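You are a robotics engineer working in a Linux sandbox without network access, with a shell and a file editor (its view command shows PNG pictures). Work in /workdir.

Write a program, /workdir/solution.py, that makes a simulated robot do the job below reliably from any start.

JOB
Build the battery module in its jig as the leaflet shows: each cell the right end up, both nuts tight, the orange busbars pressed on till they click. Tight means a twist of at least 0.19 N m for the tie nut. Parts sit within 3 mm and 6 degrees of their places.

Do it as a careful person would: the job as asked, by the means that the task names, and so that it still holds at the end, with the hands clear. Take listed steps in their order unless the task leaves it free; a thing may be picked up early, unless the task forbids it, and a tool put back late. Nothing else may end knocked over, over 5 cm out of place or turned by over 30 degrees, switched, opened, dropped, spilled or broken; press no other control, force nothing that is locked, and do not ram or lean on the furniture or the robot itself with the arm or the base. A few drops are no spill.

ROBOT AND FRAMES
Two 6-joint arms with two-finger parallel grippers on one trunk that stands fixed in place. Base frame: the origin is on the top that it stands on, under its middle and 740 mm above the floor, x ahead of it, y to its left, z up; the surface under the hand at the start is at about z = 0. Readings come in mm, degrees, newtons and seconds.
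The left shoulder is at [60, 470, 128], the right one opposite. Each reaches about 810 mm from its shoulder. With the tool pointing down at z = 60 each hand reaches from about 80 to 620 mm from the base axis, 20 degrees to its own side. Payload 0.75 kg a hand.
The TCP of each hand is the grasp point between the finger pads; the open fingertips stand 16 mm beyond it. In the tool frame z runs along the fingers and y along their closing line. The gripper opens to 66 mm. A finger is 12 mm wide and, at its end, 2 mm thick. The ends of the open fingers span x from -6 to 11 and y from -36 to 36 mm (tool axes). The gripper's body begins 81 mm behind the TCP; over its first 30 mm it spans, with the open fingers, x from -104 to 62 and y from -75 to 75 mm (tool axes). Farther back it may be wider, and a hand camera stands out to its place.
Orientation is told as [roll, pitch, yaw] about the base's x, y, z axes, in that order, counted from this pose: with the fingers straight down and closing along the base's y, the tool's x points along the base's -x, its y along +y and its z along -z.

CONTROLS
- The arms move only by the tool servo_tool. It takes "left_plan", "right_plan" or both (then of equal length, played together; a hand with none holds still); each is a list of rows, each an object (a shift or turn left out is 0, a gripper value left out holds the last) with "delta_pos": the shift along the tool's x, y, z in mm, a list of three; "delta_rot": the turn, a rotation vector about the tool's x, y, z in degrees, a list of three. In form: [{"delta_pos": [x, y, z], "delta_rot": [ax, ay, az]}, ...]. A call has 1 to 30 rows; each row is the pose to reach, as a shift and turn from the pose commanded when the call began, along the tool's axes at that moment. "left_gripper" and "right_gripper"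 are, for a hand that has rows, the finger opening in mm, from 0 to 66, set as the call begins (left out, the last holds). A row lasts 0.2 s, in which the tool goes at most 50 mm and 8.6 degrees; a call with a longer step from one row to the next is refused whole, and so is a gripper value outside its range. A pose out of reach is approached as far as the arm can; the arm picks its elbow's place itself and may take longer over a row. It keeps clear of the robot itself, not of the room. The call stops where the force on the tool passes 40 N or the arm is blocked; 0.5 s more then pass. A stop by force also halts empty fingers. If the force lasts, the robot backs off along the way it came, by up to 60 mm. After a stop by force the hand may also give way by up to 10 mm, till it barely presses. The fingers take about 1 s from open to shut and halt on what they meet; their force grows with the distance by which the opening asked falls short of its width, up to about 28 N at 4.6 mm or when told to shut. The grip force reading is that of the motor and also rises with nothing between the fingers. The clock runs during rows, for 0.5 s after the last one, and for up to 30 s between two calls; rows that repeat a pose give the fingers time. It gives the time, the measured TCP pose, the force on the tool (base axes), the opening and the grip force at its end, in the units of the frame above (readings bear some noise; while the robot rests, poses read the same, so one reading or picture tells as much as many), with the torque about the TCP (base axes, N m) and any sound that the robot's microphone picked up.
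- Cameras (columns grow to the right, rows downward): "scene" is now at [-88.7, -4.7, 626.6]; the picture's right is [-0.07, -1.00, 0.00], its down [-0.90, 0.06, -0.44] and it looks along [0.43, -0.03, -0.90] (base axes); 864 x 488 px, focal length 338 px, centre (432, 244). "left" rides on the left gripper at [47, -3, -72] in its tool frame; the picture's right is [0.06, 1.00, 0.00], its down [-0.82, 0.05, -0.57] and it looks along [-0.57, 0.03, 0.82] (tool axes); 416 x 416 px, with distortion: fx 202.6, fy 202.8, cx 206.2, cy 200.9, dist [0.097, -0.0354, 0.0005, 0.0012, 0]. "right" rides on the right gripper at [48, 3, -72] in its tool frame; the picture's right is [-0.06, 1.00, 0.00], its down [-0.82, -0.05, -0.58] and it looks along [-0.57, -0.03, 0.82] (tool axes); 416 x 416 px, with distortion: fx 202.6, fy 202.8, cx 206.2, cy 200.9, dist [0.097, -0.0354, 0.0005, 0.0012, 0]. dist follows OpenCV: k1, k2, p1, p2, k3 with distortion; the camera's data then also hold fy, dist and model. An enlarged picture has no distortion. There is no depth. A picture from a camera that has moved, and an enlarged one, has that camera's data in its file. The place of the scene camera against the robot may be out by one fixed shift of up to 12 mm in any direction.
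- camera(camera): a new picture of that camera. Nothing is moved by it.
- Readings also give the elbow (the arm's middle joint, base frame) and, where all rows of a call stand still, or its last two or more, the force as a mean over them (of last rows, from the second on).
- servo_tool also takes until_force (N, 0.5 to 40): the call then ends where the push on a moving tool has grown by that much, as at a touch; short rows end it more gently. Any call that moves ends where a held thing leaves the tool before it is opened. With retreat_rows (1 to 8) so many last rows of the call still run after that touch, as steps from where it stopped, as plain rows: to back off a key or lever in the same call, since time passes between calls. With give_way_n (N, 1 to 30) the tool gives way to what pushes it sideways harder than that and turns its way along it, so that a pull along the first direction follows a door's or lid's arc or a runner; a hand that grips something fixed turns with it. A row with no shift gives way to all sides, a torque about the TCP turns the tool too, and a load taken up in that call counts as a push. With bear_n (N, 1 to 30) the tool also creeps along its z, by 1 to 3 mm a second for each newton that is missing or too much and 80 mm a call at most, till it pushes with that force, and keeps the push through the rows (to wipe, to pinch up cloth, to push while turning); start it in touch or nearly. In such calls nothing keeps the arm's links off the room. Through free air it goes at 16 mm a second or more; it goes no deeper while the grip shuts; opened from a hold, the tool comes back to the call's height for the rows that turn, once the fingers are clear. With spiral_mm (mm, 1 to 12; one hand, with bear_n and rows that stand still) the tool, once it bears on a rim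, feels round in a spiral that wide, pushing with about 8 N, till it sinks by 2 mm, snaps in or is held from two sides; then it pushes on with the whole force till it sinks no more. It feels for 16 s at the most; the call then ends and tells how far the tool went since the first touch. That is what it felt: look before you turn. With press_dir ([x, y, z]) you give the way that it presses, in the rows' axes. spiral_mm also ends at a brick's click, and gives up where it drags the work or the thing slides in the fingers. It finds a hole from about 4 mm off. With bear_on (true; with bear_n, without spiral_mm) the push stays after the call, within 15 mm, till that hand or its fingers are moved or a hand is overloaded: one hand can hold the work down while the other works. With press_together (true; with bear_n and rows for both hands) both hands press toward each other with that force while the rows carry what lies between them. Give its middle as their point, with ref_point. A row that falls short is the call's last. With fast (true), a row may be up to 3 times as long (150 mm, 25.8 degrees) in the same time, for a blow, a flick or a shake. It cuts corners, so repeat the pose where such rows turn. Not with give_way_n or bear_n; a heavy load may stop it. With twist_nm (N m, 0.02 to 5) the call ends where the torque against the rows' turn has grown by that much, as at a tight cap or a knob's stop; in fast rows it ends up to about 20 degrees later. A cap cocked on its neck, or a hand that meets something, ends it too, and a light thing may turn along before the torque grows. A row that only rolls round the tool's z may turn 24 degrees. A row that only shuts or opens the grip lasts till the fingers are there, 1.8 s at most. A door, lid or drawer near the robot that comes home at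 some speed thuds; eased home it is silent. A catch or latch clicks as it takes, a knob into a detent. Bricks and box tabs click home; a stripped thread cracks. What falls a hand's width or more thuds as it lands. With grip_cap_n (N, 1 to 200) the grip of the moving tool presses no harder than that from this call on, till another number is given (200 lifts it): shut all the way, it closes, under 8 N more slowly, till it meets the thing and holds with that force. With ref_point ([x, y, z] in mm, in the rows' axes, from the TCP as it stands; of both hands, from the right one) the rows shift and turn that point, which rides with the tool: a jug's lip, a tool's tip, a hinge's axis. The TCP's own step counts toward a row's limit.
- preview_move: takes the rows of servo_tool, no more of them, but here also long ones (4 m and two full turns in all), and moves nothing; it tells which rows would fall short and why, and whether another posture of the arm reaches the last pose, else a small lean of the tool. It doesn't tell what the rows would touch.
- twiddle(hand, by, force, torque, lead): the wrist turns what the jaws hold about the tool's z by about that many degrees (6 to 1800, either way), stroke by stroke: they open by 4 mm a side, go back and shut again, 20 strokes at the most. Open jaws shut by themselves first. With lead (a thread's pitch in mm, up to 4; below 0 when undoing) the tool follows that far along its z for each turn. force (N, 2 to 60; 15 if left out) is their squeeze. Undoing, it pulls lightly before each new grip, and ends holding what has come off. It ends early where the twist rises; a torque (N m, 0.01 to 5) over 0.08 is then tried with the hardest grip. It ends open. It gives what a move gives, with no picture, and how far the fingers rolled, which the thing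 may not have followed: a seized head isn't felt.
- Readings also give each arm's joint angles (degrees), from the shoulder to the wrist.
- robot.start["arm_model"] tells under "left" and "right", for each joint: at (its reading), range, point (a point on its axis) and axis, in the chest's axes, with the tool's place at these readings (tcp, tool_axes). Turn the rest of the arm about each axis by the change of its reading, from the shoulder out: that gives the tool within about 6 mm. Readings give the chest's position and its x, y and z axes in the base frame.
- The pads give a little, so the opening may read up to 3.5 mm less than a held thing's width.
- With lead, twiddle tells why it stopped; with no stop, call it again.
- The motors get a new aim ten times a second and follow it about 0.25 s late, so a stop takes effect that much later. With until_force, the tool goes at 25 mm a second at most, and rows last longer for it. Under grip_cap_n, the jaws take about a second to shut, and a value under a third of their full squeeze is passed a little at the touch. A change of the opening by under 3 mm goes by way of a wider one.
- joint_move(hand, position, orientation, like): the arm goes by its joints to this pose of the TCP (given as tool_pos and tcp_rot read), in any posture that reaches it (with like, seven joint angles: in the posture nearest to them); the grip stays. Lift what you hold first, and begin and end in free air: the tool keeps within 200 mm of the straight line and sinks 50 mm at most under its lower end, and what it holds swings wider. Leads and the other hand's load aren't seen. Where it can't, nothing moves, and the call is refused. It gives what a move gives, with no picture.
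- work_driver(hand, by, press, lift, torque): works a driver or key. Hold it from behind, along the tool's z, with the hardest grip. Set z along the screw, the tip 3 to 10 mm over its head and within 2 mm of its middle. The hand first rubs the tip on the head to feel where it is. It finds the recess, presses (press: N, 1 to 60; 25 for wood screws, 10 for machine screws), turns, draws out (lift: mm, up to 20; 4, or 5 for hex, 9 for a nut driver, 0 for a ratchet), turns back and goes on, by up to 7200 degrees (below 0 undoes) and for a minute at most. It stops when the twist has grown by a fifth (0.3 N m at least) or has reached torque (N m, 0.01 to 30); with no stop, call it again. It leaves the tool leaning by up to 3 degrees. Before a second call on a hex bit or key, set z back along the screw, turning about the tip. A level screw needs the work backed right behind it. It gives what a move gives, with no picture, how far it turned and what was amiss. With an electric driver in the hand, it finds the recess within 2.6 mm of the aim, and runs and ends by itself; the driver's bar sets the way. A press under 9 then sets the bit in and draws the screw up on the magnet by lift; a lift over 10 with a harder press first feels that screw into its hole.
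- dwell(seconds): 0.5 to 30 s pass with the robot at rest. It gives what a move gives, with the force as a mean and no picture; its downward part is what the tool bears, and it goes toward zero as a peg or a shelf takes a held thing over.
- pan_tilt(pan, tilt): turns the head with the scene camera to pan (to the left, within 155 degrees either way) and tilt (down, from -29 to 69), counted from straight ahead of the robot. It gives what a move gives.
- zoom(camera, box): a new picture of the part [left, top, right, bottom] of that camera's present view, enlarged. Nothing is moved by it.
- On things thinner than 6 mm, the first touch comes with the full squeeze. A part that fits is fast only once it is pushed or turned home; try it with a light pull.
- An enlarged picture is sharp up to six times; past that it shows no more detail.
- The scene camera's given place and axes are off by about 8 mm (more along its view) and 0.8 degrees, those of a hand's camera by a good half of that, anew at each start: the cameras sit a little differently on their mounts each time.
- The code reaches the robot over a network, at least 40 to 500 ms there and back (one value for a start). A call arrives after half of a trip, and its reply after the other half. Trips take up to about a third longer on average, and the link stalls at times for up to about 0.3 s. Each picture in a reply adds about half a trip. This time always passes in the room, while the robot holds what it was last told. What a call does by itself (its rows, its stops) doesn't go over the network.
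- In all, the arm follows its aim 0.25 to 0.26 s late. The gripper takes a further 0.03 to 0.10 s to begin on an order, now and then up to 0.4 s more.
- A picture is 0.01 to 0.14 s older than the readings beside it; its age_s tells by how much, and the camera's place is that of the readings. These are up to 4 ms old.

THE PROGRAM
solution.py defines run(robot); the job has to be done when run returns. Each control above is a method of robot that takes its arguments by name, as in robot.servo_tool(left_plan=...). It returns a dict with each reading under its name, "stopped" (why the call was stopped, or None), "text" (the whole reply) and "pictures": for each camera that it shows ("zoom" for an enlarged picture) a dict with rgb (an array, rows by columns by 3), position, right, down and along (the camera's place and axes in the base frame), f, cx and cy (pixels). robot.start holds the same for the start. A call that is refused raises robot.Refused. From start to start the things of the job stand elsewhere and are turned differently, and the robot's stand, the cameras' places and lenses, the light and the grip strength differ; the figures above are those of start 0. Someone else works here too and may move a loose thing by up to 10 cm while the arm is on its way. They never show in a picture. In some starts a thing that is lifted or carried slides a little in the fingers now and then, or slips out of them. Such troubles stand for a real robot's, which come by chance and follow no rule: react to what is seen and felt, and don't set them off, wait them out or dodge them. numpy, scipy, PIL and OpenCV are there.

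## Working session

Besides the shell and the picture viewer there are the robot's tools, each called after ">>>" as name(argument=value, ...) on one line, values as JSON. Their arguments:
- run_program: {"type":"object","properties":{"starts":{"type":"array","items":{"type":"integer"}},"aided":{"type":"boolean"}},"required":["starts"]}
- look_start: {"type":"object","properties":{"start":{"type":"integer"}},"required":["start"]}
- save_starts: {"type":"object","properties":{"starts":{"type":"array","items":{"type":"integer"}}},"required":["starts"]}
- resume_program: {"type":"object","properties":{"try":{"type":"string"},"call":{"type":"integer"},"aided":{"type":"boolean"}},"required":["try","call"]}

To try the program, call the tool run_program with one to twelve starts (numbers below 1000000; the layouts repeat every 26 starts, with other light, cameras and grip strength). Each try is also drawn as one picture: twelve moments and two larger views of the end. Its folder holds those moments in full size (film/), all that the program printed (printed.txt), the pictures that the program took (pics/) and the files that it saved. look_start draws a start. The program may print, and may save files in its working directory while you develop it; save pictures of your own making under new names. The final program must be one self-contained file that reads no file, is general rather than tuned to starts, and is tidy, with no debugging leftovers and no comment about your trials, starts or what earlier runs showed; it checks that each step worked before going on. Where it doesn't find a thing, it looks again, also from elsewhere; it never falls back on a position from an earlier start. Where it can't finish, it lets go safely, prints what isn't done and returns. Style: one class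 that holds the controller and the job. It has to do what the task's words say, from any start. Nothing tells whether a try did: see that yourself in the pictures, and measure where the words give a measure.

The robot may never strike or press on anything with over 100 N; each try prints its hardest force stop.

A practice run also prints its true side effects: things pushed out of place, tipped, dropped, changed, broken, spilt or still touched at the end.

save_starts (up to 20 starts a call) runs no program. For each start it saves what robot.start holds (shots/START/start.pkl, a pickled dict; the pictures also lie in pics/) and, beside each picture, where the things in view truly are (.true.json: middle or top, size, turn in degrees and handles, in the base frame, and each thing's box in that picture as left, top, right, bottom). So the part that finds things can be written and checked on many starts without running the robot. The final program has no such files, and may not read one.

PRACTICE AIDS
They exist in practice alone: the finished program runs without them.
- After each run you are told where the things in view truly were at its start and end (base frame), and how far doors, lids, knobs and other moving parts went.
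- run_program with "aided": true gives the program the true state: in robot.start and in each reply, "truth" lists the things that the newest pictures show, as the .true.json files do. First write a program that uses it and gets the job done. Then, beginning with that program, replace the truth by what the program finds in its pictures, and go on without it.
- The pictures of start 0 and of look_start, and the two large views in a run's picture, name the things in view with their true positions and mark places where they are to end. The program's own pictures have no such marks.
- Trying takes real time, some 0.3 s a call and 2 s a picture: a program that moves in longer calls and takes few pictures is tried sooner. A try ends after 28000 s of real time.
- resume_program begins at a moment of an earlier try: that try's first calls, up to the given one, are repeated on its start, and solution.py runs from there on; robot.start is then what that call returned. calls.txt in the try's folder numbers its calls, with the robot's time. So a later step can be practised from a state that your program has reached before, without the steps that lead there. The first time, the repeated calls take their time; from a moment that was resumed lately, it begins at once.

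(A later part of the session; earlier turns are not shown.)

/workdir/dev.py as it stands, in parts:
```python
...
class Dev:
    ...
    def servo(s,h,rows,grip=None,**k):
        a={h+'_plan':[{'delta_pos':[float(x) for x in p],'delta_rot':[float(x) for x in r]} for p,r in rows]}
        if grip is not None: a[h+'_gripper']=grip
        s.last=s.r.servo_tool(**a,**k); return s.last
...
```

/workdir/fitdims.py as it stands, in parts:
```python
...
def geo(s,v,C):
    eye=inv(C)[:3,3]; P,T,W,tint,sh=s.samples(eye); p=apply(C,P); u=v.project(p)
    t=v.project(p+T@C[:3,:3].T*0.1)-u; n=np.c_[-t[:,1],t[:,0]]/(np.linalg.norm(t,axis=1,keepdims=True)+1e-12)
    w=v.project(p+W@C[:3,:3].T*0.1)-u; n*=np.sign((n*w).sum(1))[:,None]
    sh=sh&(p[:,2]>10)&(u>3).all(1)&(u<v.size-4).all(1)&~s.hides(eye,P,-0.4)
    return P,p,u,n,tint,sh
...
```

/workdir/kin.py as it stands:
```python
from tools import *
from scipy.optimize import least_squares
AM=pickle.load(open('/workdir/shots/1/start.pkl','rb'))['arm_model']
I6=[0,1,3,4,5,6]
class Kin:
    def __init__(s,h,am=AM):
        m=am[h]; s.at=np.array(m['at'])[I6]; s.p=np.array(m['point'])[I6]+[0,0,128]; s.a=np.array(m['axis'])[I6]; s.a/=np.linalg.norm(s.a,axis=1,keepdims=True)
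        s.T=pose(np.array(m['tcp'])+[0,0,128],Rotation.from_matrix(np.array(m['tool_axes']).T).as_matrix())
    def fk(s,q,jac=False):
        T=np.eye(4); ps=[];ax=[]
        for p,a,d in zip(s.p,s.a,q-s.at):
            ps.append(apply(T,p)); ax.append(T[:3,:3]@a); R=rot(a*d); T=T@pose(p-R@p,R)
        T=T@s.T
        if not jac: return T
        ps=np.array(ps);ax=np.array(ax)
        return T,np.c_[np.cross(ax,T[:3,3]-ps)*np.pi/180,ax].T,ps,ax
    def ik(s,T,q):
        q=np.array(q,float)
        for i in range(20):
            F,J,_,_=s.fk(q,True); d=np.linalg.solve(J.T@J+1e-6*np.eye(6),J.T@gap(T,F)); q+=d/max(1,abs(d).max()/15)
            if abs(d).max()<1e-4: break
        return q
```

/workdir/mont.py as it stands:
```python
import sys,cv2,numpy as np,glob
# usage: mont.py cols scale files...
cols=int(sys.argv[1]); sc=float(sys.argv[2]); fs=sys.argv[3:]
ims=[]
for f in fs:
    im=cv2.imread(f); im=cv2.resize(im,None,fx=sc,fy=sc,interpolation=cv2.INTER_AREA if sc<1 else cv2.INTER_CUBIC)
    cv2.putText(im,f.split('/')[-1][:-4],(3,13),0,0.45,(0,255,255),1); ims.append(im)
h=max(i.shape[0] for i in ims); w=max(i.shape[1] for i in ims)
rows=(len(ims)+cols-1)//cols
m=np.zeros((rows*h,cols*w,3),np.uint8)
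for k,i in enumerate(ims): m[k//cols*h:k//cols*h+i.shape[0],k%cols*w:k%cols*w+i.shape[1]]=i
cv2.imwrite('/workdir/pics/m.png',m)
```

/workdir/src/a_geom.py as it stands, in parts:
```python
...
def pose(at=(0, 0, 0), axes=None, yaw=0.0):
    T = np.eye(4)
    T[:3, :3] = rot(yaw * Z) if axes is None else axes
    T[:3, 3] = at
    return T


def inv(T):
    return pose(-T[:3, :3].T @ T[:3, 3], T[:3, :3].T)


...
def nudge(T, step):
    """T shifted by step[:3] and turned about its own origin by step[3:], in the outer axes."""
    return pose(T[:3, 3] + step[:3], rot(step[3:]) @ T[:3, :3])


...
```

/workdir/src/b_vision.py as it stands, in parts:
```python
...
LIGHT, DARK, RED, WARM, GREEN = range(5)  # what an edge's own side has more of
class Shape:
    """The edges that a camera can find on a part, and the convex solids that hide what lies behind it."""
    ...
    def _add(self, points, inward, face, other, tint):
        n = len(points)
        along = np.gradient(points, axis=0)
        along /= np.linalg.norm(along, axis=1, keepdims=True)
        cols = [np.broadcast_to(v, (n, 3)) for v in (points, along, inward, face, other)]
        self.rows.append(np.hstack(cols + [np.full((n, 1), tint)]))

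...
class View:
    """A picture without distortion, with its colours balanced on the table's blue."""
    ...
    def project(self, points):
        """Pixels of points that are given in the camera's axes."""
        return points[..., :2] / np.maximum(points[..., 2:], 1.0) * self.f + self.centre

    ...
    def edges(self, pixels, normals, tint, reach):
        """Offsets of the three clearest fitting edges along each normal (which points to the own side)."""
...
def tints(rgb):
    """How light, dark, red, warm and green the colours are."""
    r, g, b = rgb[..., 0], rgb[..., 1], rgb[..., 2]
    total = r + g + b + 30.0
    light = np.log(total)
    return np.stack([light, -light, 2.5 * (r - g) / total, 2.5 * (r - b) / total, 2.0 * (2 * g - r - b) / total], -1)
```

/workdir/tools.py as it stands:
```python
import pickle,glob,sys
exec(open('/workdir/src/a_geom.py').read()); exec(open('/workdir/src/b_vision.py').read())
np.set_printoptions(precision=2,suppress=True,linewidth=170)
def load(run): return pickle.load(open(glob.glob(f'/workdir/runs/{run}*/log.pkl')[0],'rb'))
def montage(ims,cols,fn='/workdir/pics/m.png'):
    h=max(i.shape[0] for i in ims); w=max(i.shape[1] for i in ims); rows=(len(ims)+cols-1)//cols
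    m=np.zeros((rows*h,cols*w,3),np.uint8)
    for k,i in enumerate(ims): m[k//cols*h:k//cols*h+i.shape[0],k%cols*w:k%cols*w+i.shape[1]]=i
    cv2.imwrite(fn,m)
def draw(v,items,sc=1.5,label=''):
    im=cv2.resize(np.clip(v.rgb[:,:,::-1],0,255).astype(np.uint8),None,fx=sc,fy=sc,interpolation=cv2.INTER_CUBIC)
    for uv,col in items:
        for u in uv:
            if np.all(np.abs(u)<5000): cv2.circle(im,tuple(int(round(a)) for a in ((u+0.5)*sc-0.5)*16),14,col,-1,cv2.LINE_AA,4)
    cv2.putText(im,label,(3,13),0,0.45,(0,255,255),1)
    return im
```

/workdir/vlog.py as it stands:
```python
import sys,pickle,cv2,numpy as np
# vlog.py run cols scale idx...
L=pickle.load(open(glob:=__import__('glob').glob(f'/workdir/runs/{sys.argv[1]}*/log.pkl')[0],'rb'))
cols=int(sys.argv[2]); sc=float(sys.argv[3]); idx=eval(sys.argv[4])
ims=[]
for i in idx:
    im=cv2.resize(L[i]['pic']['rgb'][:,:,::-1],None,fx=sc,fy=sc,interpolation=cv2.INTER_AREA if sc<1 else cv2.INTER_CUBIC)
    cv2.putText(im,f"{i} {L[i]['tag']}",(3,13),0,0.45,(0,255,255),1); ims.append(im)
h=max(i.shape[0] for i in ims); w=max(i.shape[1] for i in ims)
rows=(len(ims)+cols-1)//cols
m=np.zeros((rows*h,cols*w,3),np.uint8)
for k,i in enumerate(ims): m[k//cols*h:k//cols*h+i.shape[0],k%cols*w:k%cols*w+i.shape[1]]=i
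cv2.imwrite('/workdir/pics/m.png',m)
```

```bash
cd /workdir; cat > t4.py <<'EOF'
from kin import *
rec=pickle.load(open(glob.glob('runs/007*/rec.pkl')[0],'rb'))
K=Kin('left'); np.set_printoptions(precision=1,formatter={'float':lambda x:f'{x:5.1f}'})
i0=[i for i,r in enumerate(rec) if r[0]=='arr'][1]
q0=rec[i0][1]; print(q0)
for i,(tag,qc,q,F,qr) in enumerate(rec[i0:i0+48]):
    print(tag[:3],qc-q0,qr-q0,gap(K.fk(q),K.fk(qc))[:3],F[:3],F[3:]*10)
EOF
python3 t4.py
```

```text
[ 30.3 -13.1 119.4   0.0  73.8   0.2]
arr [  0.0   0.0   0.0   0.0   0.0   0.0] [  0.2   1.1  -0.7  -0.1   0.3  -0.3] [  1.6  -2.3  -2.3] [  5.9  -4.0   1.8] [  0.6   1.5   0.4]
tri [  0.1   0.1   0.1   0.1   0.2   0.2] [  0.2   0.8  -0.1  -0.1   0.1  -0.1] [  1.0  -0.4  -2.4] [  6.6  -3.6   1.1] [  0.7   2.0   0.0]
tri [  0.1   0.1   0.2   0.3   0.3   0.3] [  0.1   0.7   0.0   0.1   0.1   0.3] [  1.3  -0.4  -2.6] [  4.1  -3.2  -0.1] [ -0.8  -0.3  -0.4]
tri [  0.2   0.2   0.3   0.4   0.5   0.5] [  0.2   0.7   0.0   0.1   0.2   0.5] [  2.3  -0.2  -1.9] [  4.3  -2.5   0.5] [ -0.7  -1.9  -0.4]
tri [  0.2   0.2   0.4   0.6   0.6   0.6] [  0.2   0.7   0.1   0.1   0.3   0.5] [  3.1   0.2  -0.8] [  3.2  -1.5   0.4] [ -0.8  -1.8  -0.1]
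tri [  0.3   0.3   0.5   0.8   0.8   0.8] [  0.2   0.7   0.1   0.4   0.7   0.9] [  2.3   0.3  -0.5] [  3.4  -0.8   0.0] [ -0.6  -1.8  -0.4]
tri [  0.4   0.4   0.6   0.9   0.9   0.9] [  0.3   0.7   0.2   0.4   0.7   1.0] [  3.1   0.2  -0.1] [  5.1  -1.7   2.3] [ -0.1  -1.0  -0.2]
tri [  0.4   0.4   0.7   1.1   1.1   1.1] [  0.4   0.7   0.4   0.6   1.0   1.2] [  2.1   0.3  -0.1] [  1.6  -1.5  -0.1] [ -0.5  -1.8   0.1]
tri [  0.5   0.5   0.8   1.2   1.2   1.2] [  0.5   0.7   0.4   0.6   1.0   1.2] [  2.9   0.2   0.5] [  5.1  -2.4   0.5] [  0.0  -2.0  -0.5]
tri [  0.4   0.4   0.7   1.1   1.1   1.1] [  0.6   0.7   0.5   0.6   1.0   1.2] [  1.1   0.1  -0.3] [  1.9  -0.8  -1.1] [  0.0  -0.7  -0.2]
tri [  0.4   0.4   0.6   0.9   0.9   0.9] [  0.5   0.7   0.5   0.7   0.9   1.1] [ -0.0  -0.4  -1.2] [  3.8  -3.2   0.6] [  1.5   1.1  -0.1]
tri [  0.3   0.3   0.5   0.8   0.8   0.8] [  0.4   0.7   0.5   0.4   0.8   1.0] [ -0.3   0.3  -2.0] [  1.8  -1.1  -1.4] [  0.2   1.3  -0.2]
tri [  0.2   0.2   0.4   0.6   0.6   0.6] [  0.4   0.7   0.5   0.4   0.7   1.0] [ -1.0   0.0  -2.8] [  1.1  -0.3  -0.8] [  1.3   1.2   0.2]
tri [  0.2   0.2   0.3   0.4   0.5   0.5] [  0.3   0.7   0.5   0.4   0.7   0.9] [ -1.8   0.4  -3.6] [ -1.0  -0.6  -1.4] [  0.9   1.8   0.0]
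tri [  0.1   0.1   0.2   0.3   0.3   0.3] [  0.3   0.7   0.5   0.3   0.3   0.6] [ -1.7  -0.0  -4.0] [  2.9  -2.3  -0.8] [  0.3   1.5   0.3]
tri [  0.1   0.1   0.1   0.1   0.2   0.2] [  0.2   0.6   0.3   0.3   0.3   0.3] [ -1.9  -0.3  -4.0] [ -2.0   0.5  -4.3] [ -0.4   0.1   0.6]
tri [  0.0   0.0   0.0  -0.0   0.0   0.0] [  0.1   0.6   0.3   0.1   0.2   0.3] [ -2.2  -0.2  -4.8] [  0.3  -0.7  -3.0] [  0.4   1.7   0.5]
tri [ -0.1  -0.1  -0.1  -0.2  -0.2  -0.1] [  0.1   0.6   0.2  -0.0  -0.1  -0.1] [ -2.6  -0.6  -5.3] [ -0.1  -0.8  -2.8] [  0.3   2.1   0.6]
tri [ -0.1  -0.1  -0.2  -0.3  -0.3  -0.3] [ -0.1   0.6   0.2  -0.1  -0.1  -0.1] [ -2.7   0.4  -5.5] [  0.3  -0.4  -3.6] [  0.6   1.7   0.1]
tri [ -0.2  -0.2  -0.3  -0.5  -0.5  -0.4] [ -0.1   0.5   0.1  -0.5  -0.5  -0.2] [ -1.8   0.4  -5.6] [  2.1  -1.6  -2.0] [  0.4   2.0  -0.2]
tri [ -0.2  -0.2  -0.4  -0.6  -0.6  -0.6] [ -0.1   0.5   0.0  -0.6  -0.5  -0.2] [ -2.1   0.1  -5.8] [  0.9   0.6  -5.3] [ -0.3   0.5  -0.3]
tri [ -0.3  -0.3  -0.5  -0.8  -0.8  -0.8] [ -0.1   0.5  -0.3  -0.7  -0.5  -0.6] [ -2.4  -0.5  -5.4] [ -0.5  -0.7  -4.3] [ -0.2   0.8   0.4]
tri [ -0.4  -0.4  -0.6  -0.9  -0.9  -0.9] [ -0.1   0.5  -0.3  -0.9  -0.6  -0.6] [ -2.6  -0.2  -6.0] [  0.4  -1.2  -2.7] [  0.4   1.9   0.4]
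tri [ -0.4  -0.4  -0.7  -1.1  -1.1  -1.1] [ -0.2   0.4  -0.4  -1.3  -0.9  -0.6] [ -1.9   0.4  -5.5] [  2.4  -0.7  -1.6] [  0.4   1.9  -0.3]
tri [ -0.5  -0.5  -0.8  -1.2  -1.2  -1.2] [ -0.2   0.3  -0.5  -1.4  -0.9  -0.6] [ -2.6  -0.1  -5.9] [ -0.7  -1.3  -3.9] [ -1.0   0.2   0.0]
tri [ -0.5  -0.5  -0.9  -1.3  -1.4  -1.4] [ -0.3   0.3  -0.7  -1.5  -1.0  -1.0] [ -2.1   0.2  -5.4] [  0.7  -0.8  -2.6] [  1.0   1.2   0.4]
tri [ -0.6  -0.6  -1.0  -1.5  -1.5  -1.5] [ -0.5   0.3  -0.8  -1.5  -1.2  -1.4] [ -1.9   0.4  -5.9] [  1.1   0.7  -4.4] [ -1.0  -0.2  -0.3]
tri [ -0.5  -0.5  -0.9  -1.3  -1.4  -1.4] [ -0.4   0.3  -0.8  -1.5  -1.2  -1.3] [ -0.6   0.2  -4.7] [  2.7  -1.0  -2.5] [ -0.2   0.5   0.2]
tri [ -0.5  -0.5  -0.8  -1.2  -1.2  -1.2] [ -0.4   0.3  -0.8  -1.5  -1.2  -1.0] [  0.3   0.2  -3.8] [  4.4  -2.2   1.4] [  0.8   1.5  -0.3]
tri [ -0.4  -0.4  -0.7  -1.1  -1.1  -1.1] [ -0.4   0.2  -0.8  -1.4  -1.2  -1.0] [  1.2   0.0  -2.9] [  3.6  -2.3   0.1] [  0.5  -1.0   0.5]
tri [ -0.4  -0.4  -0.6  -0.9  -0.9  -0.9] [ -0.4   0.2  -0.7  -1.4  -1.2  -1.0] [  1.9   0.3  -2.6] [  6.1  -2.9   1.9] [  1.8   0.9  -0.1]
tri [ -0.3  -0.3  -0.5  -0.8  -0.8  -0.8] [ -0.4   0.2  -0.7  -1.0  -1.1  -0.7] [  2.1   0.0  -1.9] [  4.8  -0.9  -0.2] [ -0.5  -1.8  -0.6]
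tri [ -0.2  -0.2  -0.4  -0.6  -0.6  -0.6] [ -0.3   0.2  -0.7  -1.0  -0.7  -0.7] [  2.1  -0.1  -1.0] [  3.9  -0.9  -0.3] [ -0.4  -1.6  -0.3]
tri [ -0.2  -0.2  -0.3  -0.4  -0.5  -0.4] [ -0.1   0.2  -0.6  -1.0  -0.6  -0.1] [  2.4   0.0  -0.3] [  4.4  -2.2   0.6] [ -0.6  -1.8  -0.7]
tri [ -0.1  -0.1  -0.2  -0.3  -0.3  -0.3] [ -0.1   0.2  -0.6  -0.7  -0.2  -0.0] [  1.9  -0.2   0.3] [  1.3  -0.4  -0.8] [ -0.8  -1.8  -0.3]
tri [ -0.1  -0.1  -0.1  -0.1  -0.2  -0.1] [ -0.1   0.2  -0.6  -0.7  -0.2  -0.0] [  2.9   0.1   1.0] [  4.3  -0.7   2.2] [  0.9   0.2  -0.4]
tri [  0.0   0.0   0.0   0.0   0.0   0.0] [  0.0   0.2  -0.4  -0.4  -0.2  -0.0] [  2.4  -0.2   0.7] [  2.2  -1.2   1.0] [  0.1  -1.1  -0.4]
tri [  0.1   0.1   0.1   0.2   0.2   0.2] [  0.0   0.2  -0.2  -0.1  -0.2   0.3] [  2.7  -0.4   0.7] [  4.2  -1.4   0.8] [ -0.4  -1.7  -0.3]
tri [  0.1   0.1   0.2   0.3   0.3   0.3] [  0.3   0.2  -0.1  -0.1   0.0   0.6] [  2.0  -1.1   1.1] [  2.9  -0.7   1.0] [ -0.6  -1.4  -0.3]
tri [  0.2   0.2   0.3   0.5   0.5   0.5] [  0.3   0.2   0.0   0.2   0.1   0.6] [  2.1  -1.4   1.6] [  0.0  -1.5   1.9] [ -0.5  -1.5  -0.1]
tri [  0.2   0.2   0.4   0.6   0.6   0.6] [  0.3   0.2   0.2   0.2   0.2   0.6] [  2.8  -0.8   1.3] [  4.0  -1.2   2.4] [  0.3  -1.3   0.0]
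tri [  0.3   0.3   0.5   0.8   0.8   0.8] [  0.3   0.2   0.3   0.4   0.4   1.1] [  2.0  -0.5   1.3] [  1.9  -0.2   0.6] [ -1.6  -1.1   0.1]
tri [  0.4   0.4   0.6   0.9   0.9   0.9] [  0.5   0.2   0.3   0.5   0.7   1.2] [  2.3  -0.3   1.9] [  0.6   0.7   0.4] [ -0.2  -1.9   0.0]
tri [  0.4   0.4   0.7   1.1   1.1   1.1] [  0.5   0.2   0.3   0.7   0.7   1.2] [  2.8  -0.6   2.6] [  0.5  -1.2   1.7] [ -0.7  -1.0  -0.2]
tri [  0.5   0.5   0.8   1.2   1.2   1.2] [  0.6   0.2   0.4   0.8   0.9   1.3] [  2.9  -0.7   2.8] [  1.1  -0.9   1.9] [ -0.5  -1.9  -0.3]
dwe [  0.5   0.5   0.8   1.2   1.2   1.2] [  0.6   0.3   0.5   0.8   1.0   1.3] [  2.4  -0.5   2.3] [  0.7   1.1   1.4] [ -0.2  -2.0  -0.3]
dwe [  0.5   0.5   0.8   1.2   1.2   1.2] [  0.6   0.3   0.5   0.8   1.0   1.3] [  2.0  -0.5   2.1] [ -0.5   0.5   1.3] [ -0.6  -1.6   0.2]
dwe [  0.5   0.5   0.8   1.2   1.2   1.2] [  0.6   0.3   0.5   0.8   1.0   1.3] [  1.8  -0.5   1.8] [ -0.2   1.1   0.8] [  0.3  -1.3  -0.1]
```

```bash
cd /workdir; cat > t4.py <<'EOF'
from kin import *
rec=pickle.load(open(glob.glob('runs/007*/rec.pkl')[0],'rb'))
K=Kin('left'); np.set_printoptions(precision=1,formatter={'float':lambda x:f'{x:5.2f}'})
C=K.fk(rec[0][1])
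for i in range(1,len(rec)):
    A=K.fk(rec[i-1][1]);B=K.fk(rec[i][1]); D=inv(A)@B; R=K.fk(rec[i-1][2])[:3,:3]
    C=pose(C[:3,3]+R@D[:3,3],R@D[:3,:3]@R.T@C[:3,:3])
    tag,qc,q,F,qr=rec[i]
    if tag in('loop','arr'): print(np.sign(qc-rec[i-1][1]).astype(int),qc-qr,K.ik(C,qc)-qr,q-qr)
EOF
python3 t4.py; python3 vlog.py 007 4 1 "[1,3,5,2,7,9,11,13]"
```

```text
[-1 -1  1 -1 -1  1] [-0.24 -1.11  0.67  0.11 -0.32  0.31] [-0.08 -1.69  0.84  0.01 -0.60  0.48] [ 0.07  0.09 -0.04  0.00  0.09  0.05]
[ 1  1 -1 -1  1 -1] [ 0.19  0.18 -0.47  0.48  0.03 -0.55] [ 0.34 -0.03 -0.35  0.26 -0.13 -0.37] [ 0.05 -0.01  0.00  0.02 -0.04  0.02]
[-1 -1  1  1 -1  1] [-0.34 -0.81  0.37  0.21 -0.12  0.11] [ 0.45 -1.87  0.78 -0.34 -0.03  1.03] [ 0.02 -0.02  0.06 -0.00 -0.10  0.03]
[ 1 -1 -1  1  1  1] [-0.45 -1.06 -0.56  0.85  0.14 -0.60] [ 0.96 -1.29 -0.91 -0.06  1.00  0.88] [-0.05 -0.06  0.02 -0.04  0.02  0.01]
[-1  1 -1 -1 -1 -1] [-0.31  0.38 -0.97  0.68  0.13 -0.75] [-0.17  0.33 -0.86  0.74  1.32 -0.62] [ 0.03  0.01 -0.05 -0.01  0.01  0.05]
[-1 -1  1  1 -1  1] [-0.74 -0.71  0.37  0.31 -0.12 -0.19] [-0.93 -1.76  0.72  0.54  0.97 -0.45] [-0.00  0.12 -0.04 -0.00  0.06  0.04]
[ 1 -1 -1  1  1  1] [-0.35 -0.86 -0.86  0.75  0.44 -0.20] [ 0.39 -1.97 -0.38  0.99  1.14  0.51] [-0.02  0.06 -0.00  0.03 -0.02  0.03]
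[-1  1 -1 -1 -1 -1] [-0.31  0.18 -0.47  0.68 -0.17 -0.65] [-0.12  0.02 -0.19  1.00  1.84 -0.52] [ 0.01  0.02 -0.07  0.08  0.06  0.01]
[-1 -1  1  1 -1  1] [-0.84 -1.01  0.57  0.21 -0.32 -0.59] [-1.69 -2.18  1.03  1.04  1.53 -1.65] [ 0.05 -0.03 -0.01  0.01 -0.02 -0.04]
[ 1 -1 -1  1  1  1] [-0.25 -0.96 -0.16  0.75 -0.06 -0.30] [ 0.02 -2.63  0.75  1.93  0.66 -0.14] [-0.02  0.03  0.03 -0.01 -0.06  0.02]
[-1  1 -1 -1 -1 -1] [-0.31  0.58 -1.17  0.68  0.23 -0.65] [-0.13  0.44 -1.10  0.99  3.25 -0.52] [ 0.02  0.02 -0.10  0.03  0.07  0.03]
[-1 -1  1  1 -1  1] [-0.34 -1.31  0.57  0.31 -0.02  0.21] [-1.88 -2.45  0.90  1.63  2.65 -1.64] [ 0.01 -0.02 -0.01 -0.01 -0.03 -0.05]
[ 1 -1 -1  1  1  1] [-0.25 -1.16 -0.36  0.85  0.24 -0.20] [-0.42 -3.60  1.22  2.86  0.93 -0.56] [ 0.02 -0.06  0.01  0.04  0.03 -0.02]
```

View /workdir/pics/m.png

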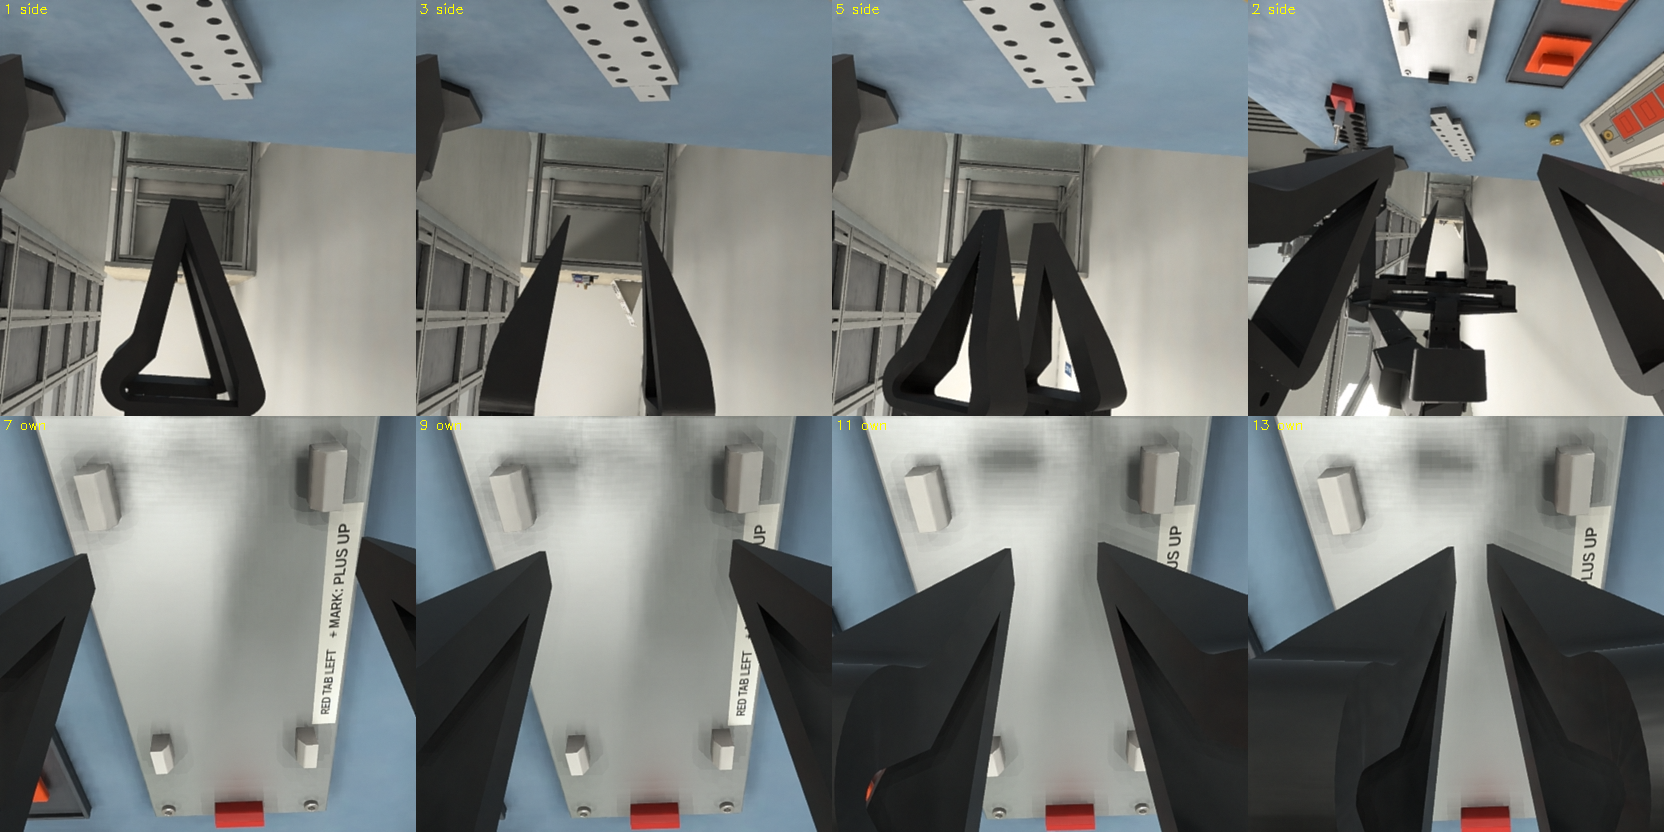

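```bash
cd /workdir; cat > solution.py <<'EOF'
import sys,os; sys.path.insert(0,'/workdir')
from dev import Dev
from kin import *
def run(robot):
    d=Dev(robot); h='left'; K=Kin(h,robot.start['arm_model']); rec=[]; rng=np.random.default_rng(0)
    def tool(): p,R=d.pose(h); return pose(p,R)
    def meas(): return K.ik(tool(),np.array(d.last[h+'_joint angles'])[I6])
    def note(tag,sg=None): rec.append((tag,qc.copy(),meas(),np.r_[d.last[h+'_force'],d.last[h+'_moment']],np.array(d.last[h+'_joint angles'])[I6],sg))
    qc=meas()
    def go(qs):
        nonlocal qc
        C=K.fk(qc); rows=[]
        for q in qs:
            D=inv(C)@K.fk(q); rows.append((D[:3,3],Rotation.from_matrix(D[:3,:3]).as_rotvec(degrees=True)))
        d.servo(h,rows); qc=qs[-1].copy()
    def line(q1,n=None,hold=0):
        n=n or min(28,int(max(abs(q1-qc).max()/4,1))+1); go([qc+(q1-qc)*(i+1)/n for i in range(n)]+[q1]*hold)
    q0=K.ik(pose((280,60,110),rot(-90*Z)@DOWN),qc); line(q0); line(q0,1)
    D=np.array([.12,.7,.35,.3,.3,.25])
    for mode in ('fast','slow','dither','dither2'):
        for i in range(14):
            sg=rng.choice([-1,1],6); q1=q0+rng.normal(0,.3,6)
            if mode in('fast','slow'):
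                line(q1-sg*(2*D+0.6),1)
                line(q1,1 if mode=='fast' else 5)
            elif mode=='dither':
                go([q1+sg*D*a for a in (2.2,-1.9,1.6,-1.35,1.1,-.9,.7,-.5,0)])
            else:
                go([q1+sg*D*a for a in (1.8,1.8,-1.5,-1.5,1.25,1.25,-1.05,-1.05,.9,.9,-.7,-.7,0)])
            note(mode,sg)
            d.last=robot.dwell(seconds=1); note(mode+'+',sg)
    pickle.dump(rec,open('rec.pkl','wb'))
EOF
cat > t4.py <<'EOF'
from kin import *
K=Kin('left'); np.set_printoptions(precision=1,formatter={'float':lambda x:f'{x:5.2f}'})
for fn in sorted(glob.glob(f'runs/{sys.argv[1]}*/rec.pkl')):
  rec=pickle.load(open(fn,'rb')); print(fn)
  for mode in dict.fromkeys(r[0] for r in rec):
    R=[r for r in rec if r[0]==mode]; lead=np.array([r[1]-r[2] for r in R]); S=np.array([r[5] for r in R])
    b=[];dd=[];res=[]
    for j in range(6):
        A=np.c_[np.ones(len(R)),S[:,j]]; x=np.linalg.lstsq(A,lead[:,j],rcond=None)[0]; b.append(x[0]);dd.append(x[1]);res.append(lead[:,j]-A@x)
    res=np.array(res).T; J=K.fk(R[0][2],True)[1]
    print(f'{mode:9}','b',np.array(b),'d',np.array(dd),'sd',res.std(0),'mm',(res@J[:3].T).std(0))
EOF
```

```text
(no output)
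```

>>> run_program(starts=[1,2])

```text
start 1: the program ran to its end; ended at 225 s after 142 calls; force stops 0; side effects: none; picture: runs/008_start1/film.png
truly, at the start (base frame, mm): lower cell holder middle [86.0, -235.0, 47.0], turned -106.0 degrees; cooling plate middle [115.0, 138.0, 21.0], turned -82.0 degrees; upper cell holder middle [308.0, -268.0, 7.0], turned 109.0 degrees; module cell middle [397.0, 362.0, 39.0], turned -77.0 degrees; module cell middle [342.0, 395.0, 39.0], turned -30.0 degrees; module cell middle [362.0, 309.0, 39.0], turned 17.0 degrees; module cell middle [431.0, 415.0, 39.0], turned 64.0 degrees; module cell middle [461.0, 287.0, 39.0], turned 111.0 degrees; module cell middle [371.0, 266.0, 39.0], turned 158.0 degrees; module cell middle [416.0, 276.0, 39.0], turned -155.0 degrees; module cell middle [352.0, 352.0, 39.0], turned -108.0 degrees; module cell middle [406.0, 319.0, 39.0], turned -61.0 degrees; module cell middle [441.0, 372.0, 39.0], turned -14.0 degrees; module cell middle [387.0, 405.0, 39.0], turned 33.0 degrees; module cell middle [451.0, 329.0, 39.0], turned 80.0 degrees; insulated busbar middle [408.0, 143.0, 17.0], turned -91.0 degrees
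truly, at the end (base frame, mm): lower cell holder middle [86.0, -235.0, 47.0], turned -106.0 degrees; cooling plate middle [115.0, 138.0, 21.0], turned -82.0 degrees; upper cell holder middle [308.0, -268.0, 7.0], turned 109.0 degrees; module cell middle [397.0, 362.0, 39.0], turned -77.0 degrees; module cell middle [342.0, 395.0, 39.0], turned -30.0 degrees; module cell middle [362.0, 309.0, 39.0], turned 17.0 degrees; module cell middle [431.0, 415.0, 39.0], turned 64.0 degrees; module cell middle [461.0, 287.0, 39.0], turned 111.0 degrees; module cell middle [371.0, 266.0, 39.0], turned 158.0 degrees; module cell middle [416.0, 276.0, 39.0], turned -155.0 degrees; module cell middle [352.0, 352.0, 39.0], turned -108.0 degrees; module cell middle [406.0, 319.0, 39.0], turned -61.0 degrees; module cell middle [441.0, 372.0, 39.0], turned -14.0 degrees; module cell middle [387.0, 405.0, 39.0], turned 33.0 degrees; module cell middle [451.0, 329.0, 39.0], turned 80.0 degrees; insulated busbar middle [408.0, 143.0, 17.0], turned -91.0 degrees

start 2: the program ran to its end; ended at 253 s after 142 calls; force stops 0; side effects: none; picture: runs/008_start2/film.png
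truly, at the start (base frame, mm): lower cell holder middle [61.0, -183.0, 47.0], turned 109.0 degrees; cooling plate middle [346.0, 263.0, 21.0], turned 74.0 degrees; upper cell holder middle [319.0, -435.0, 7.0], turned 4.0 degrees; module cell middle [103.0, 253.0, 39.0], turned -80.0 degrees; module cell middle [49.0, 288.0, 39.0], turned -33.0 degrees; module cell middle [65.0, 201.0, 39.0], turned 14.0 degrees; module cell middle [140.0, 304.0, 39.0], turned 61.0 degrees; module cell middle [163.0, 174.0, 39.0], turned 108.0 degrees; module cell middle [73.0, 158.0, 39.0], turned 155.0 degrees; module cell middle [118.0, 166.0, 39.0], turned -158.0 degrees; module cell middle [57.0, 245.0, 39.0], turned -111.0 degrees; module cell middle [110.0, 210.0, 39.0], turned -64.0 degrees; module cell middle [148.0, 261.0, 39.0], turned -17.0 degrees; module cell middle [95.0, 296.0, 39.0], turned 30.0 degrees; module cell middle [156.0, 218.0, 39.0], turned 77.0 degrees; insulated busbar middle [400.0, 44.0, 17.0], turned -92.0 degrees
truly, at the end (base frame, mm): lower cell holder middle [61.0, -183.0, 47.0], turned 109.0 degrees; cooling plate middle [346.0, 263.0, 21.0], turned 74.0 degrees; upper cell holder middle [319.0, -435.0, 7.0], turned 4.0 degrees; module cell middle [103.0, 253.0, 39.0], turned -80.0 degrees; module cell middle [49.0, 288.0, 39.0], turned -33.0 degrees; module cell middle [65.0, 201.0, 39.0], turned 14.0 degrees; module cell middle [140.0, 304.0, 39.0], turned 61.0 degrees; module cell middle [163.0, 174.0, 39.0], turned 108.0 degrees; module cell middle [73.0, 158.0, 39.0], turned 155.0 degrees; module cell middle [118.0, 166.0, 39.0], turned -158.0 degrees; module cell middle [57.0, 245.0, 39.0], turned -111.0 degrees; module cell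 middle [110.0, 210.0, 39.0], turned -64.0 degrees; module cell middle [148.0, 261.0, 39.0], turned -17.0 degrees; module cell middle [95.0, 296.0, 39.0], turned 30.0 degrees; module cell middle [156.0, 218.0, 39.0], turned 77.0 degrees; insulated busbar middle [400.0, 44.0, 17.0], turned -92.0 degrees
```

```bash
cd /workdir; ls runs; python3 t4.py 00[89]
```

```text
002_start1
003_start1
004_start1
005_start1
006_start1
007_start1
008_start1
008_start2
runs/008_start1/rec.pkl
fast      b [-0.11 -0.87 -0.04  0.64 -0.10 -0.20] d [ 0.18  0.98  0.43  0.17  0.26  0.26] sd [ 0.05  0.15  0.26  0.11  0.22  0.12] mm [ 0.47  0.68  1.08]
fast+     b [-0.12 -0.88 -0.03  0.62 -0.12 -0.18] d [ 0.15  0.91  0.29  0.12  0.09  0.22] sd [ 0.05  0.13  0.24  0.10  0.12  0.16] mm [ 0.52  0.87  0.95]
slow      b [-0.11 -0.90  0.10  0.62 -0.20 -0.18] d [ 0.18  0.94  0.30  0.18  0.17  0.22] sd [ 0.06  0.12  0.20  0.11  0.18  0.15] mm [ 0.37  0.57  1.01]
slow+     b [-0.11 -0.90  0.08  0.62 -0.18 -0.16] d [ 0.15  0.90  0.24  0.16  0.15  0.20] sd [ 0.06  0.14  0.20  0.12  0.15  0.14] mm [ 0.41  0.54  1.02]
dither    b [-0.12 -0.82 -0.06  0.66 -0.13 -0.22] d [-0.01 -0.17  0.05  0.01  0.02  0.02] sd [ 0.08  0.23  0.15  0.07  0.12  0.09] mm [ 0.59  0.73  2.28]
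dither+   b [-0.12 -0.79 -0.08  0.64 -0.10 -0.22] d [-0.02 -0.15  0.04  0.01  0.02  0.02] sd [ 0.07  0.23  0.16  0.08  0.14  0.07] mm [ 0.57  0.61  2.17]
dither2   b [-0.11 -0.79 -0.07  0.67 -0.15 -0.20] d [ 0.02 -0.06  0.03  0.03  0.09 -0.00] sd [ 0.05  0.15  0.15  0.06  0.13  0.13] mm [ 0.40  0.70  1.09]
dither2+  b [-0.11 -0.79 -0.05  0.66 -0.19 -0.19] d [ 0.02 -0.07 -0.02  0.02  0.06 -0.00] sd [ 0.05  0.12  0.16  0.06  0.14  0.12] mm [ 0.38  0.69  1.06]
runs/008_start2/rec.pkl
fast      b [-0.10 -1.03 -0.06  0.63 -0.04 -0.23] d [ 0.10  1.02  0.47  0.21  0.22  0.17] sd [ 0.09  0.15  0.20  0.12  0.18  0.13] mm [ 0.71  0.69  0.91]
fast+     b [-0.12 -1.02 -0.06  0.67 -0.04 -0.25] d [ 0.05  0.98  0.33  0.08  0.12  0.12] sd [ 0.08  0.13  0.20  0.11  0.17  0.12] mm [ 0.63  0.75  0.74]
slow      b [-0.11 -1.03  0.01  0.64 -0.16 -0.18] d [ 0.16  0.90  0.37  0.10  0.17  0.20] sd [ 0.08  0.15  0.17  0.09  0.16  0.11] mm [ 0.56  0.44  1.90]
slow+     b [-0.11 -1.00 -0.02  0.65 -0.13 -0.19] d [ 0.13  0.88  0.28  0.06  0.15  0.14] sd [ 0.08  0.15  0.17  0.11  0.18  0.10] mm [ 0.58  0.49  1.87]
dither    b [-0.11 -1.02  0.06  0.67 -0.21 -0.24] d [ 0.01 -0.21  0.01 -0.01 -0.00  0.02] sd [ 0.05  0.27  0.14  0.08  0.13  0.10] mm [ 0.41  0.66  2.55]
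dither+   b [-0.11 -1.00  0.06  0.66 -0.19 -0.24] d [-0.00 -0.19  0.02 -0.00  0.00  0.03] sd [ 0.04  0.27  0.12  0.08  0.14  0.10] mm [ 0.35  0.57  2.42]
dither2   b [-0.09 -1.04  0.04  0.76 -0.20 -0.28] d [-0.00 -0.13  0.05  0.05  0.06  0.07] sd [ 0.06  0.13  0.21  0.08  0.14  0.07] mm [ 0.54  0.93  1.12]
dither2+  b [-0.09 -1.02  0.05  0.74 -0.19 -0.27] d [ 0.00 -0.13  0.04  0.06  0.06  0.07] sd [ 0.05  0.13  0.19  0.07  0.18  0.07] mm [ 0.48  0.77  1.18]
```

```bash
cd /workdir
cat > t5.py <<'EOF'
from fitdims import *
from scipy.optimize import least_squares
import pickle
# finger edge model: near-outer edge, far-inner edge, tip
def fing(d,g):
    s=Shape()
    for b in (-1,1):
        P=lambda x,y,z:(x,b*(g/2+y),z)
        L=30
        s.line(P(d['xn'],d['t'],16),P(d['xn']+d['sn']*L,d['t']+d['st']*L,16-L),-b*Y*0-Z,X,DARK,step=1.5)
        s.line(P(d['xf'],d['y0'],16),P(d['xf']-d['sf']*L,d['y0'],16-L),b*Y,-b*Y+0.5*X,DARK,step=1.5)
        s.line(P(d['xf'],d['y0'],16),P(d['xn'],d['y0'],16),b*Y,-Z,DARK,step=1)
        s.line(P(d['xn'],d['y0'],16),P(d['xn'],d['t'],16),-X,-Z,DARK,step=.7)
    return s
L=load('007'); es=[e for e in L if e['tag']=='own']
d=dict(xn=8,xf=-3,t=2,y0=0,sn=.35,sf=.35,st=.3)
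ims=[]
for e in es[:6]:
    v=View(e['pic']); g=e['read']['right_grip_width']; M=nudge(inv(tool(e))@v.told,np.array([2.57,-2.09,-3.35,0.82,0.63,0.2]))
    P,p,u,n,tint,sh=geo(fing(d,g),v,inv(M)); ims.append(draw(v,[(u,(0,255,0))],1.3,str(g)))
montage(ims,3)
EOF
python3 t5.py
```

```text
(no output)
```

View /workdir/pics/m.png

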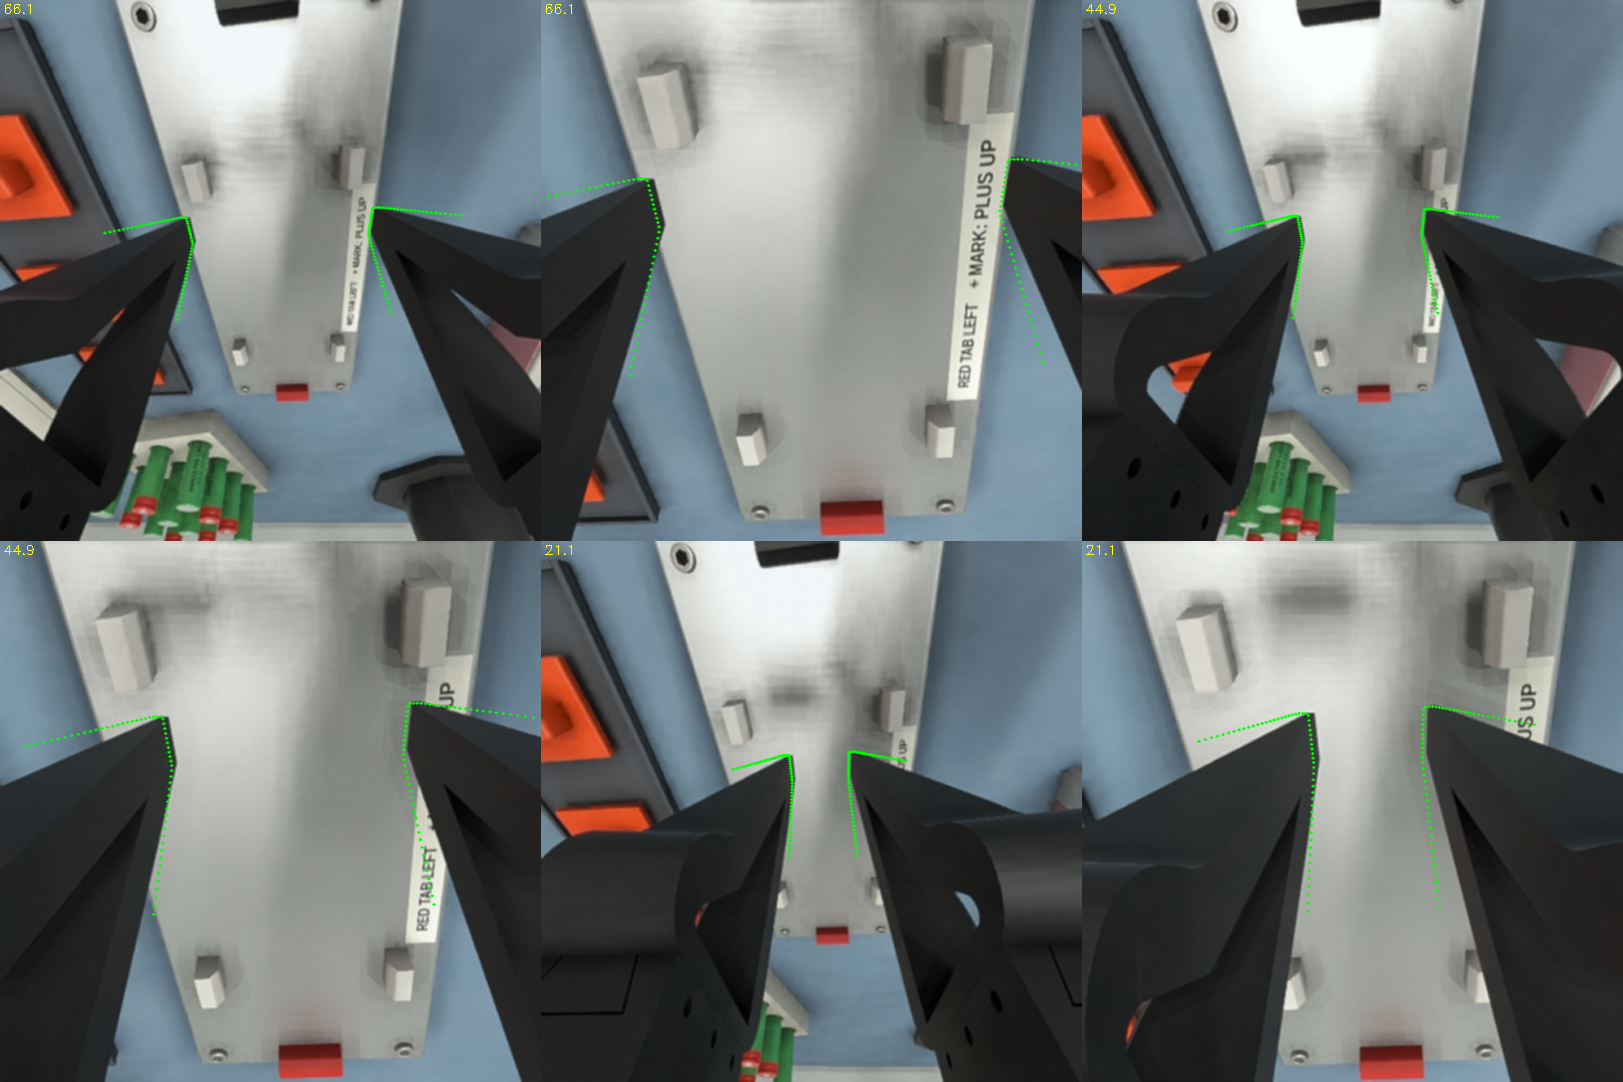

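```bash
cd /workdir; cat > t5.py <<'EOF'
from fitdims import *
def fing(d,g):
    s=Shape()
    for b in (-1,1):
        P=lambda x,y,z:np.array((x,b*(g/2+y),z)); L=34; zt=16
        def ln(a,c,w,f,n): s._add(a+np.outer((np.arange(n)+.5)/n,c-a),w,f,(0,0,0),DARK)
        ln(P(d['xn'],d['t'],zt),P(d['xn']+d['sn']*L,d['t']+d['st']*L,zt-L),-Z-X,-Z,26)
        ln(P(d['xf'],d['y0'],zt),P(d['xf']-d['sf']*L,d['y0']+d['si']*L,zt-L),b*Y,-Z,26)
        ln(P(d['xf']+1,d['y0'],zt),P(d['xn']-1,d['y0'],zt),b*Y,-Z,10)
    return s
d=dict(xn=8,xf=-3,t=1.5,y0=0,sn=.27,sf=.35,st=.36,si=.07)
G=[]
L=load('007'); es=[e for e in L if e['tag']=='own']
G.append(([(View(e['pic']),e['read']['right_grip_width']) for e in es],nudge(inv(tool(es[0]))@View(es[0]['pic']).told,np.array([2.57,-2.09,-3.35,0.82,0.63,0.2])),np.array([1,1,2,.2,.2,.4])))
for k in range(13):
    s=pickle.load(open(f'shots/{k}/start.pkl','rb'))
    for h in ('left','right'):
        p=dict(s['pictures'][h]); K=np.array([[p['f'],0,p['cx']-.5],[0,p['fy'],p['cy']-.5],[0,0,1]]); K2=K.copy(); K2[1,1]=p['f']
        p['rgb']=cv2.undistort(p['rgb'],K,p['dist'],None,K2); v=View(p)
        G.append(([(v,s[h+'_grip_width'])],inv(tool(dict(cam=h,read=s)))@v.told,np.array([4,4,4,.5,.5,.5])))
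Ms=[g[1].copy() for g in G]
def uv(d,g,v,M): return geo(fing(d,g),v,inv(M))
# coarse
for i,(vs,M0,sd) in enumerate(G):
    if i==0: continue
    v,g=vs[0]; s=fing(d,g); best=(-9,)
    tt=cv2.GaussianBlur(-tints(v.rgb)[...,0],(0,0),1.2)
    P,p,u,n,tint,sh=geo(s,v,inv(M0))
    for dz in np.arange(-12,13,2.):
      for dx in np.arange(-12,13,.7):
        q=p[None]+np.array([[dx,dy,dz] for dy in np.arange(-12,13,.7)])[:,None]; uu=v.project(q)
        val=lambda w:(lambda c:tt[c[...,1],c[...,0]])(np.clip(np.round(w).astype(int),0,415))
        sc=np.clip(val(uu+2*n)-val(uu-2*n),-.2,.8).mean(1); k=sc.argmax()
        if sc[k]>best[0]: best=(sc[k],q[k,0]-p[0])
    Ms[i]=nudge(M0,np.r_[-M0[:3,:3]@best[1],0,0,0])
free=list(d)
for rd in range(14):
    A=np.eye(len(free))*0.05; b=np.zeros(len(free)); st=[]; keep=[]
    for i,(vs,M0,sd) in enumerate(G):
        Js=[];Ds=[];rs=[]
        for v,g in vs:
            P,p,u,n,tint,sh=uv(d,g,v,Ms[i]); sh=(u>3).all(1)&(u<412).all(1); off,_=v.edges(u,n,tint,8 if rd<6 else 3); r=np.where(np.isnan(off),99,off); r=r[np.arange(len(r)),abs(r).argmin(1)]
            Js.append(np.array([((uv(d,g,v,nudge(Ms[i],e*.01))[2]-u)*n).sum(1)/.01 for e in np.eye(6)]).T[sh])
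            Ds.append(np.array([((uv({**d,k:d[k]+.002},g,v,Ms[i])[2]-u)*n).sum(1)/.002 for k in free]).T[sh]); rs.append(r[sh])
        J=np.vstack(Js);D=np.vstack(Ds);r=np.concatenate(rs); w=np.maximum(0,1-(r/(8 if rd<6 else 2.5))**2)**2
        Pi=np.diag(1/sd**2); Hi=np.linalg.inv(J.T@(J*w[:,None])+Pi); gM=J.T@(w*r)-Pi@gap(Ms[i],M0); B=D.T@(J*w[:,None])
        A+=D.T@(D*w[:,None])-B@Hi@B.T; b+=D.T@(w*r)-B@Hi@gM; keep.append((Hi,gM,B)); st.append((abs(r)<.8).mean())
    x=np.linalg.solve(A,b)
    for k,dx in zip(free,x): d[k]+=dx
    for i,(Hi,gM,B) in enumerate(keep): Ms[i]=nudge(Ms[i],Hi@(gM-B.T@x))
print({k:round(float(x),3) for k,x in d.items()},np.sqrt(np.diag(np.linalg.inv(A)))); print(np.array(st))
E=np.array([gap(M,g[1]) for M,g in zip(Ms,G)]); print(E[[0,3,4]],E[1:].mean(0),E[1:].std(0))
print([round(g[0][0][0].f) for g in G]); print(np.array([g[1][:3,3] for g in G[1:]]).std(0))
EOF
python3 t5.py
```

```text
{'xn': 7.865, 'xf': -2.025, 't': 1.832, 'y0': -0.017, 'sn': 0.208, 'sf': 0.361, 'st': 0.42, 'si': 0.1} [0.63 0.62 0.31 0.03 0.01 0.01 0.01 0.  ]
[0.99 0.98 0.98 0.97 1.   1.   1.   0.98 0.98 1.   0.98 1.   0.71 0.98 0.99 0.94 0.98 0.99 0.98 1.   0.94 1.   0.99 0.98 0.99 0.94 0.99]
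[[ 0.88 -1.17 -1.04 -0.3  -0.26  0.3 ]
 [-3.8  -6.32 -2.91 -0.1   0.06  0.13]
 [ 3.09 -3.85 -4.07  0.37  0.16  0.39]] [-0.54 -0.05  0.57 -0.03  0.06 -0.03] [4.83 2.94 5.31 0.23 0.23 0.29]
[214, 203, 203, 203, 203, 203, 203, 203, 203, 203, 203, 203, 203, 203, 203, 203, 203, 203, 203, 203, 203, 203, 203, 203, 203, 203, 203]
[0.56 2.91 0.46]
```

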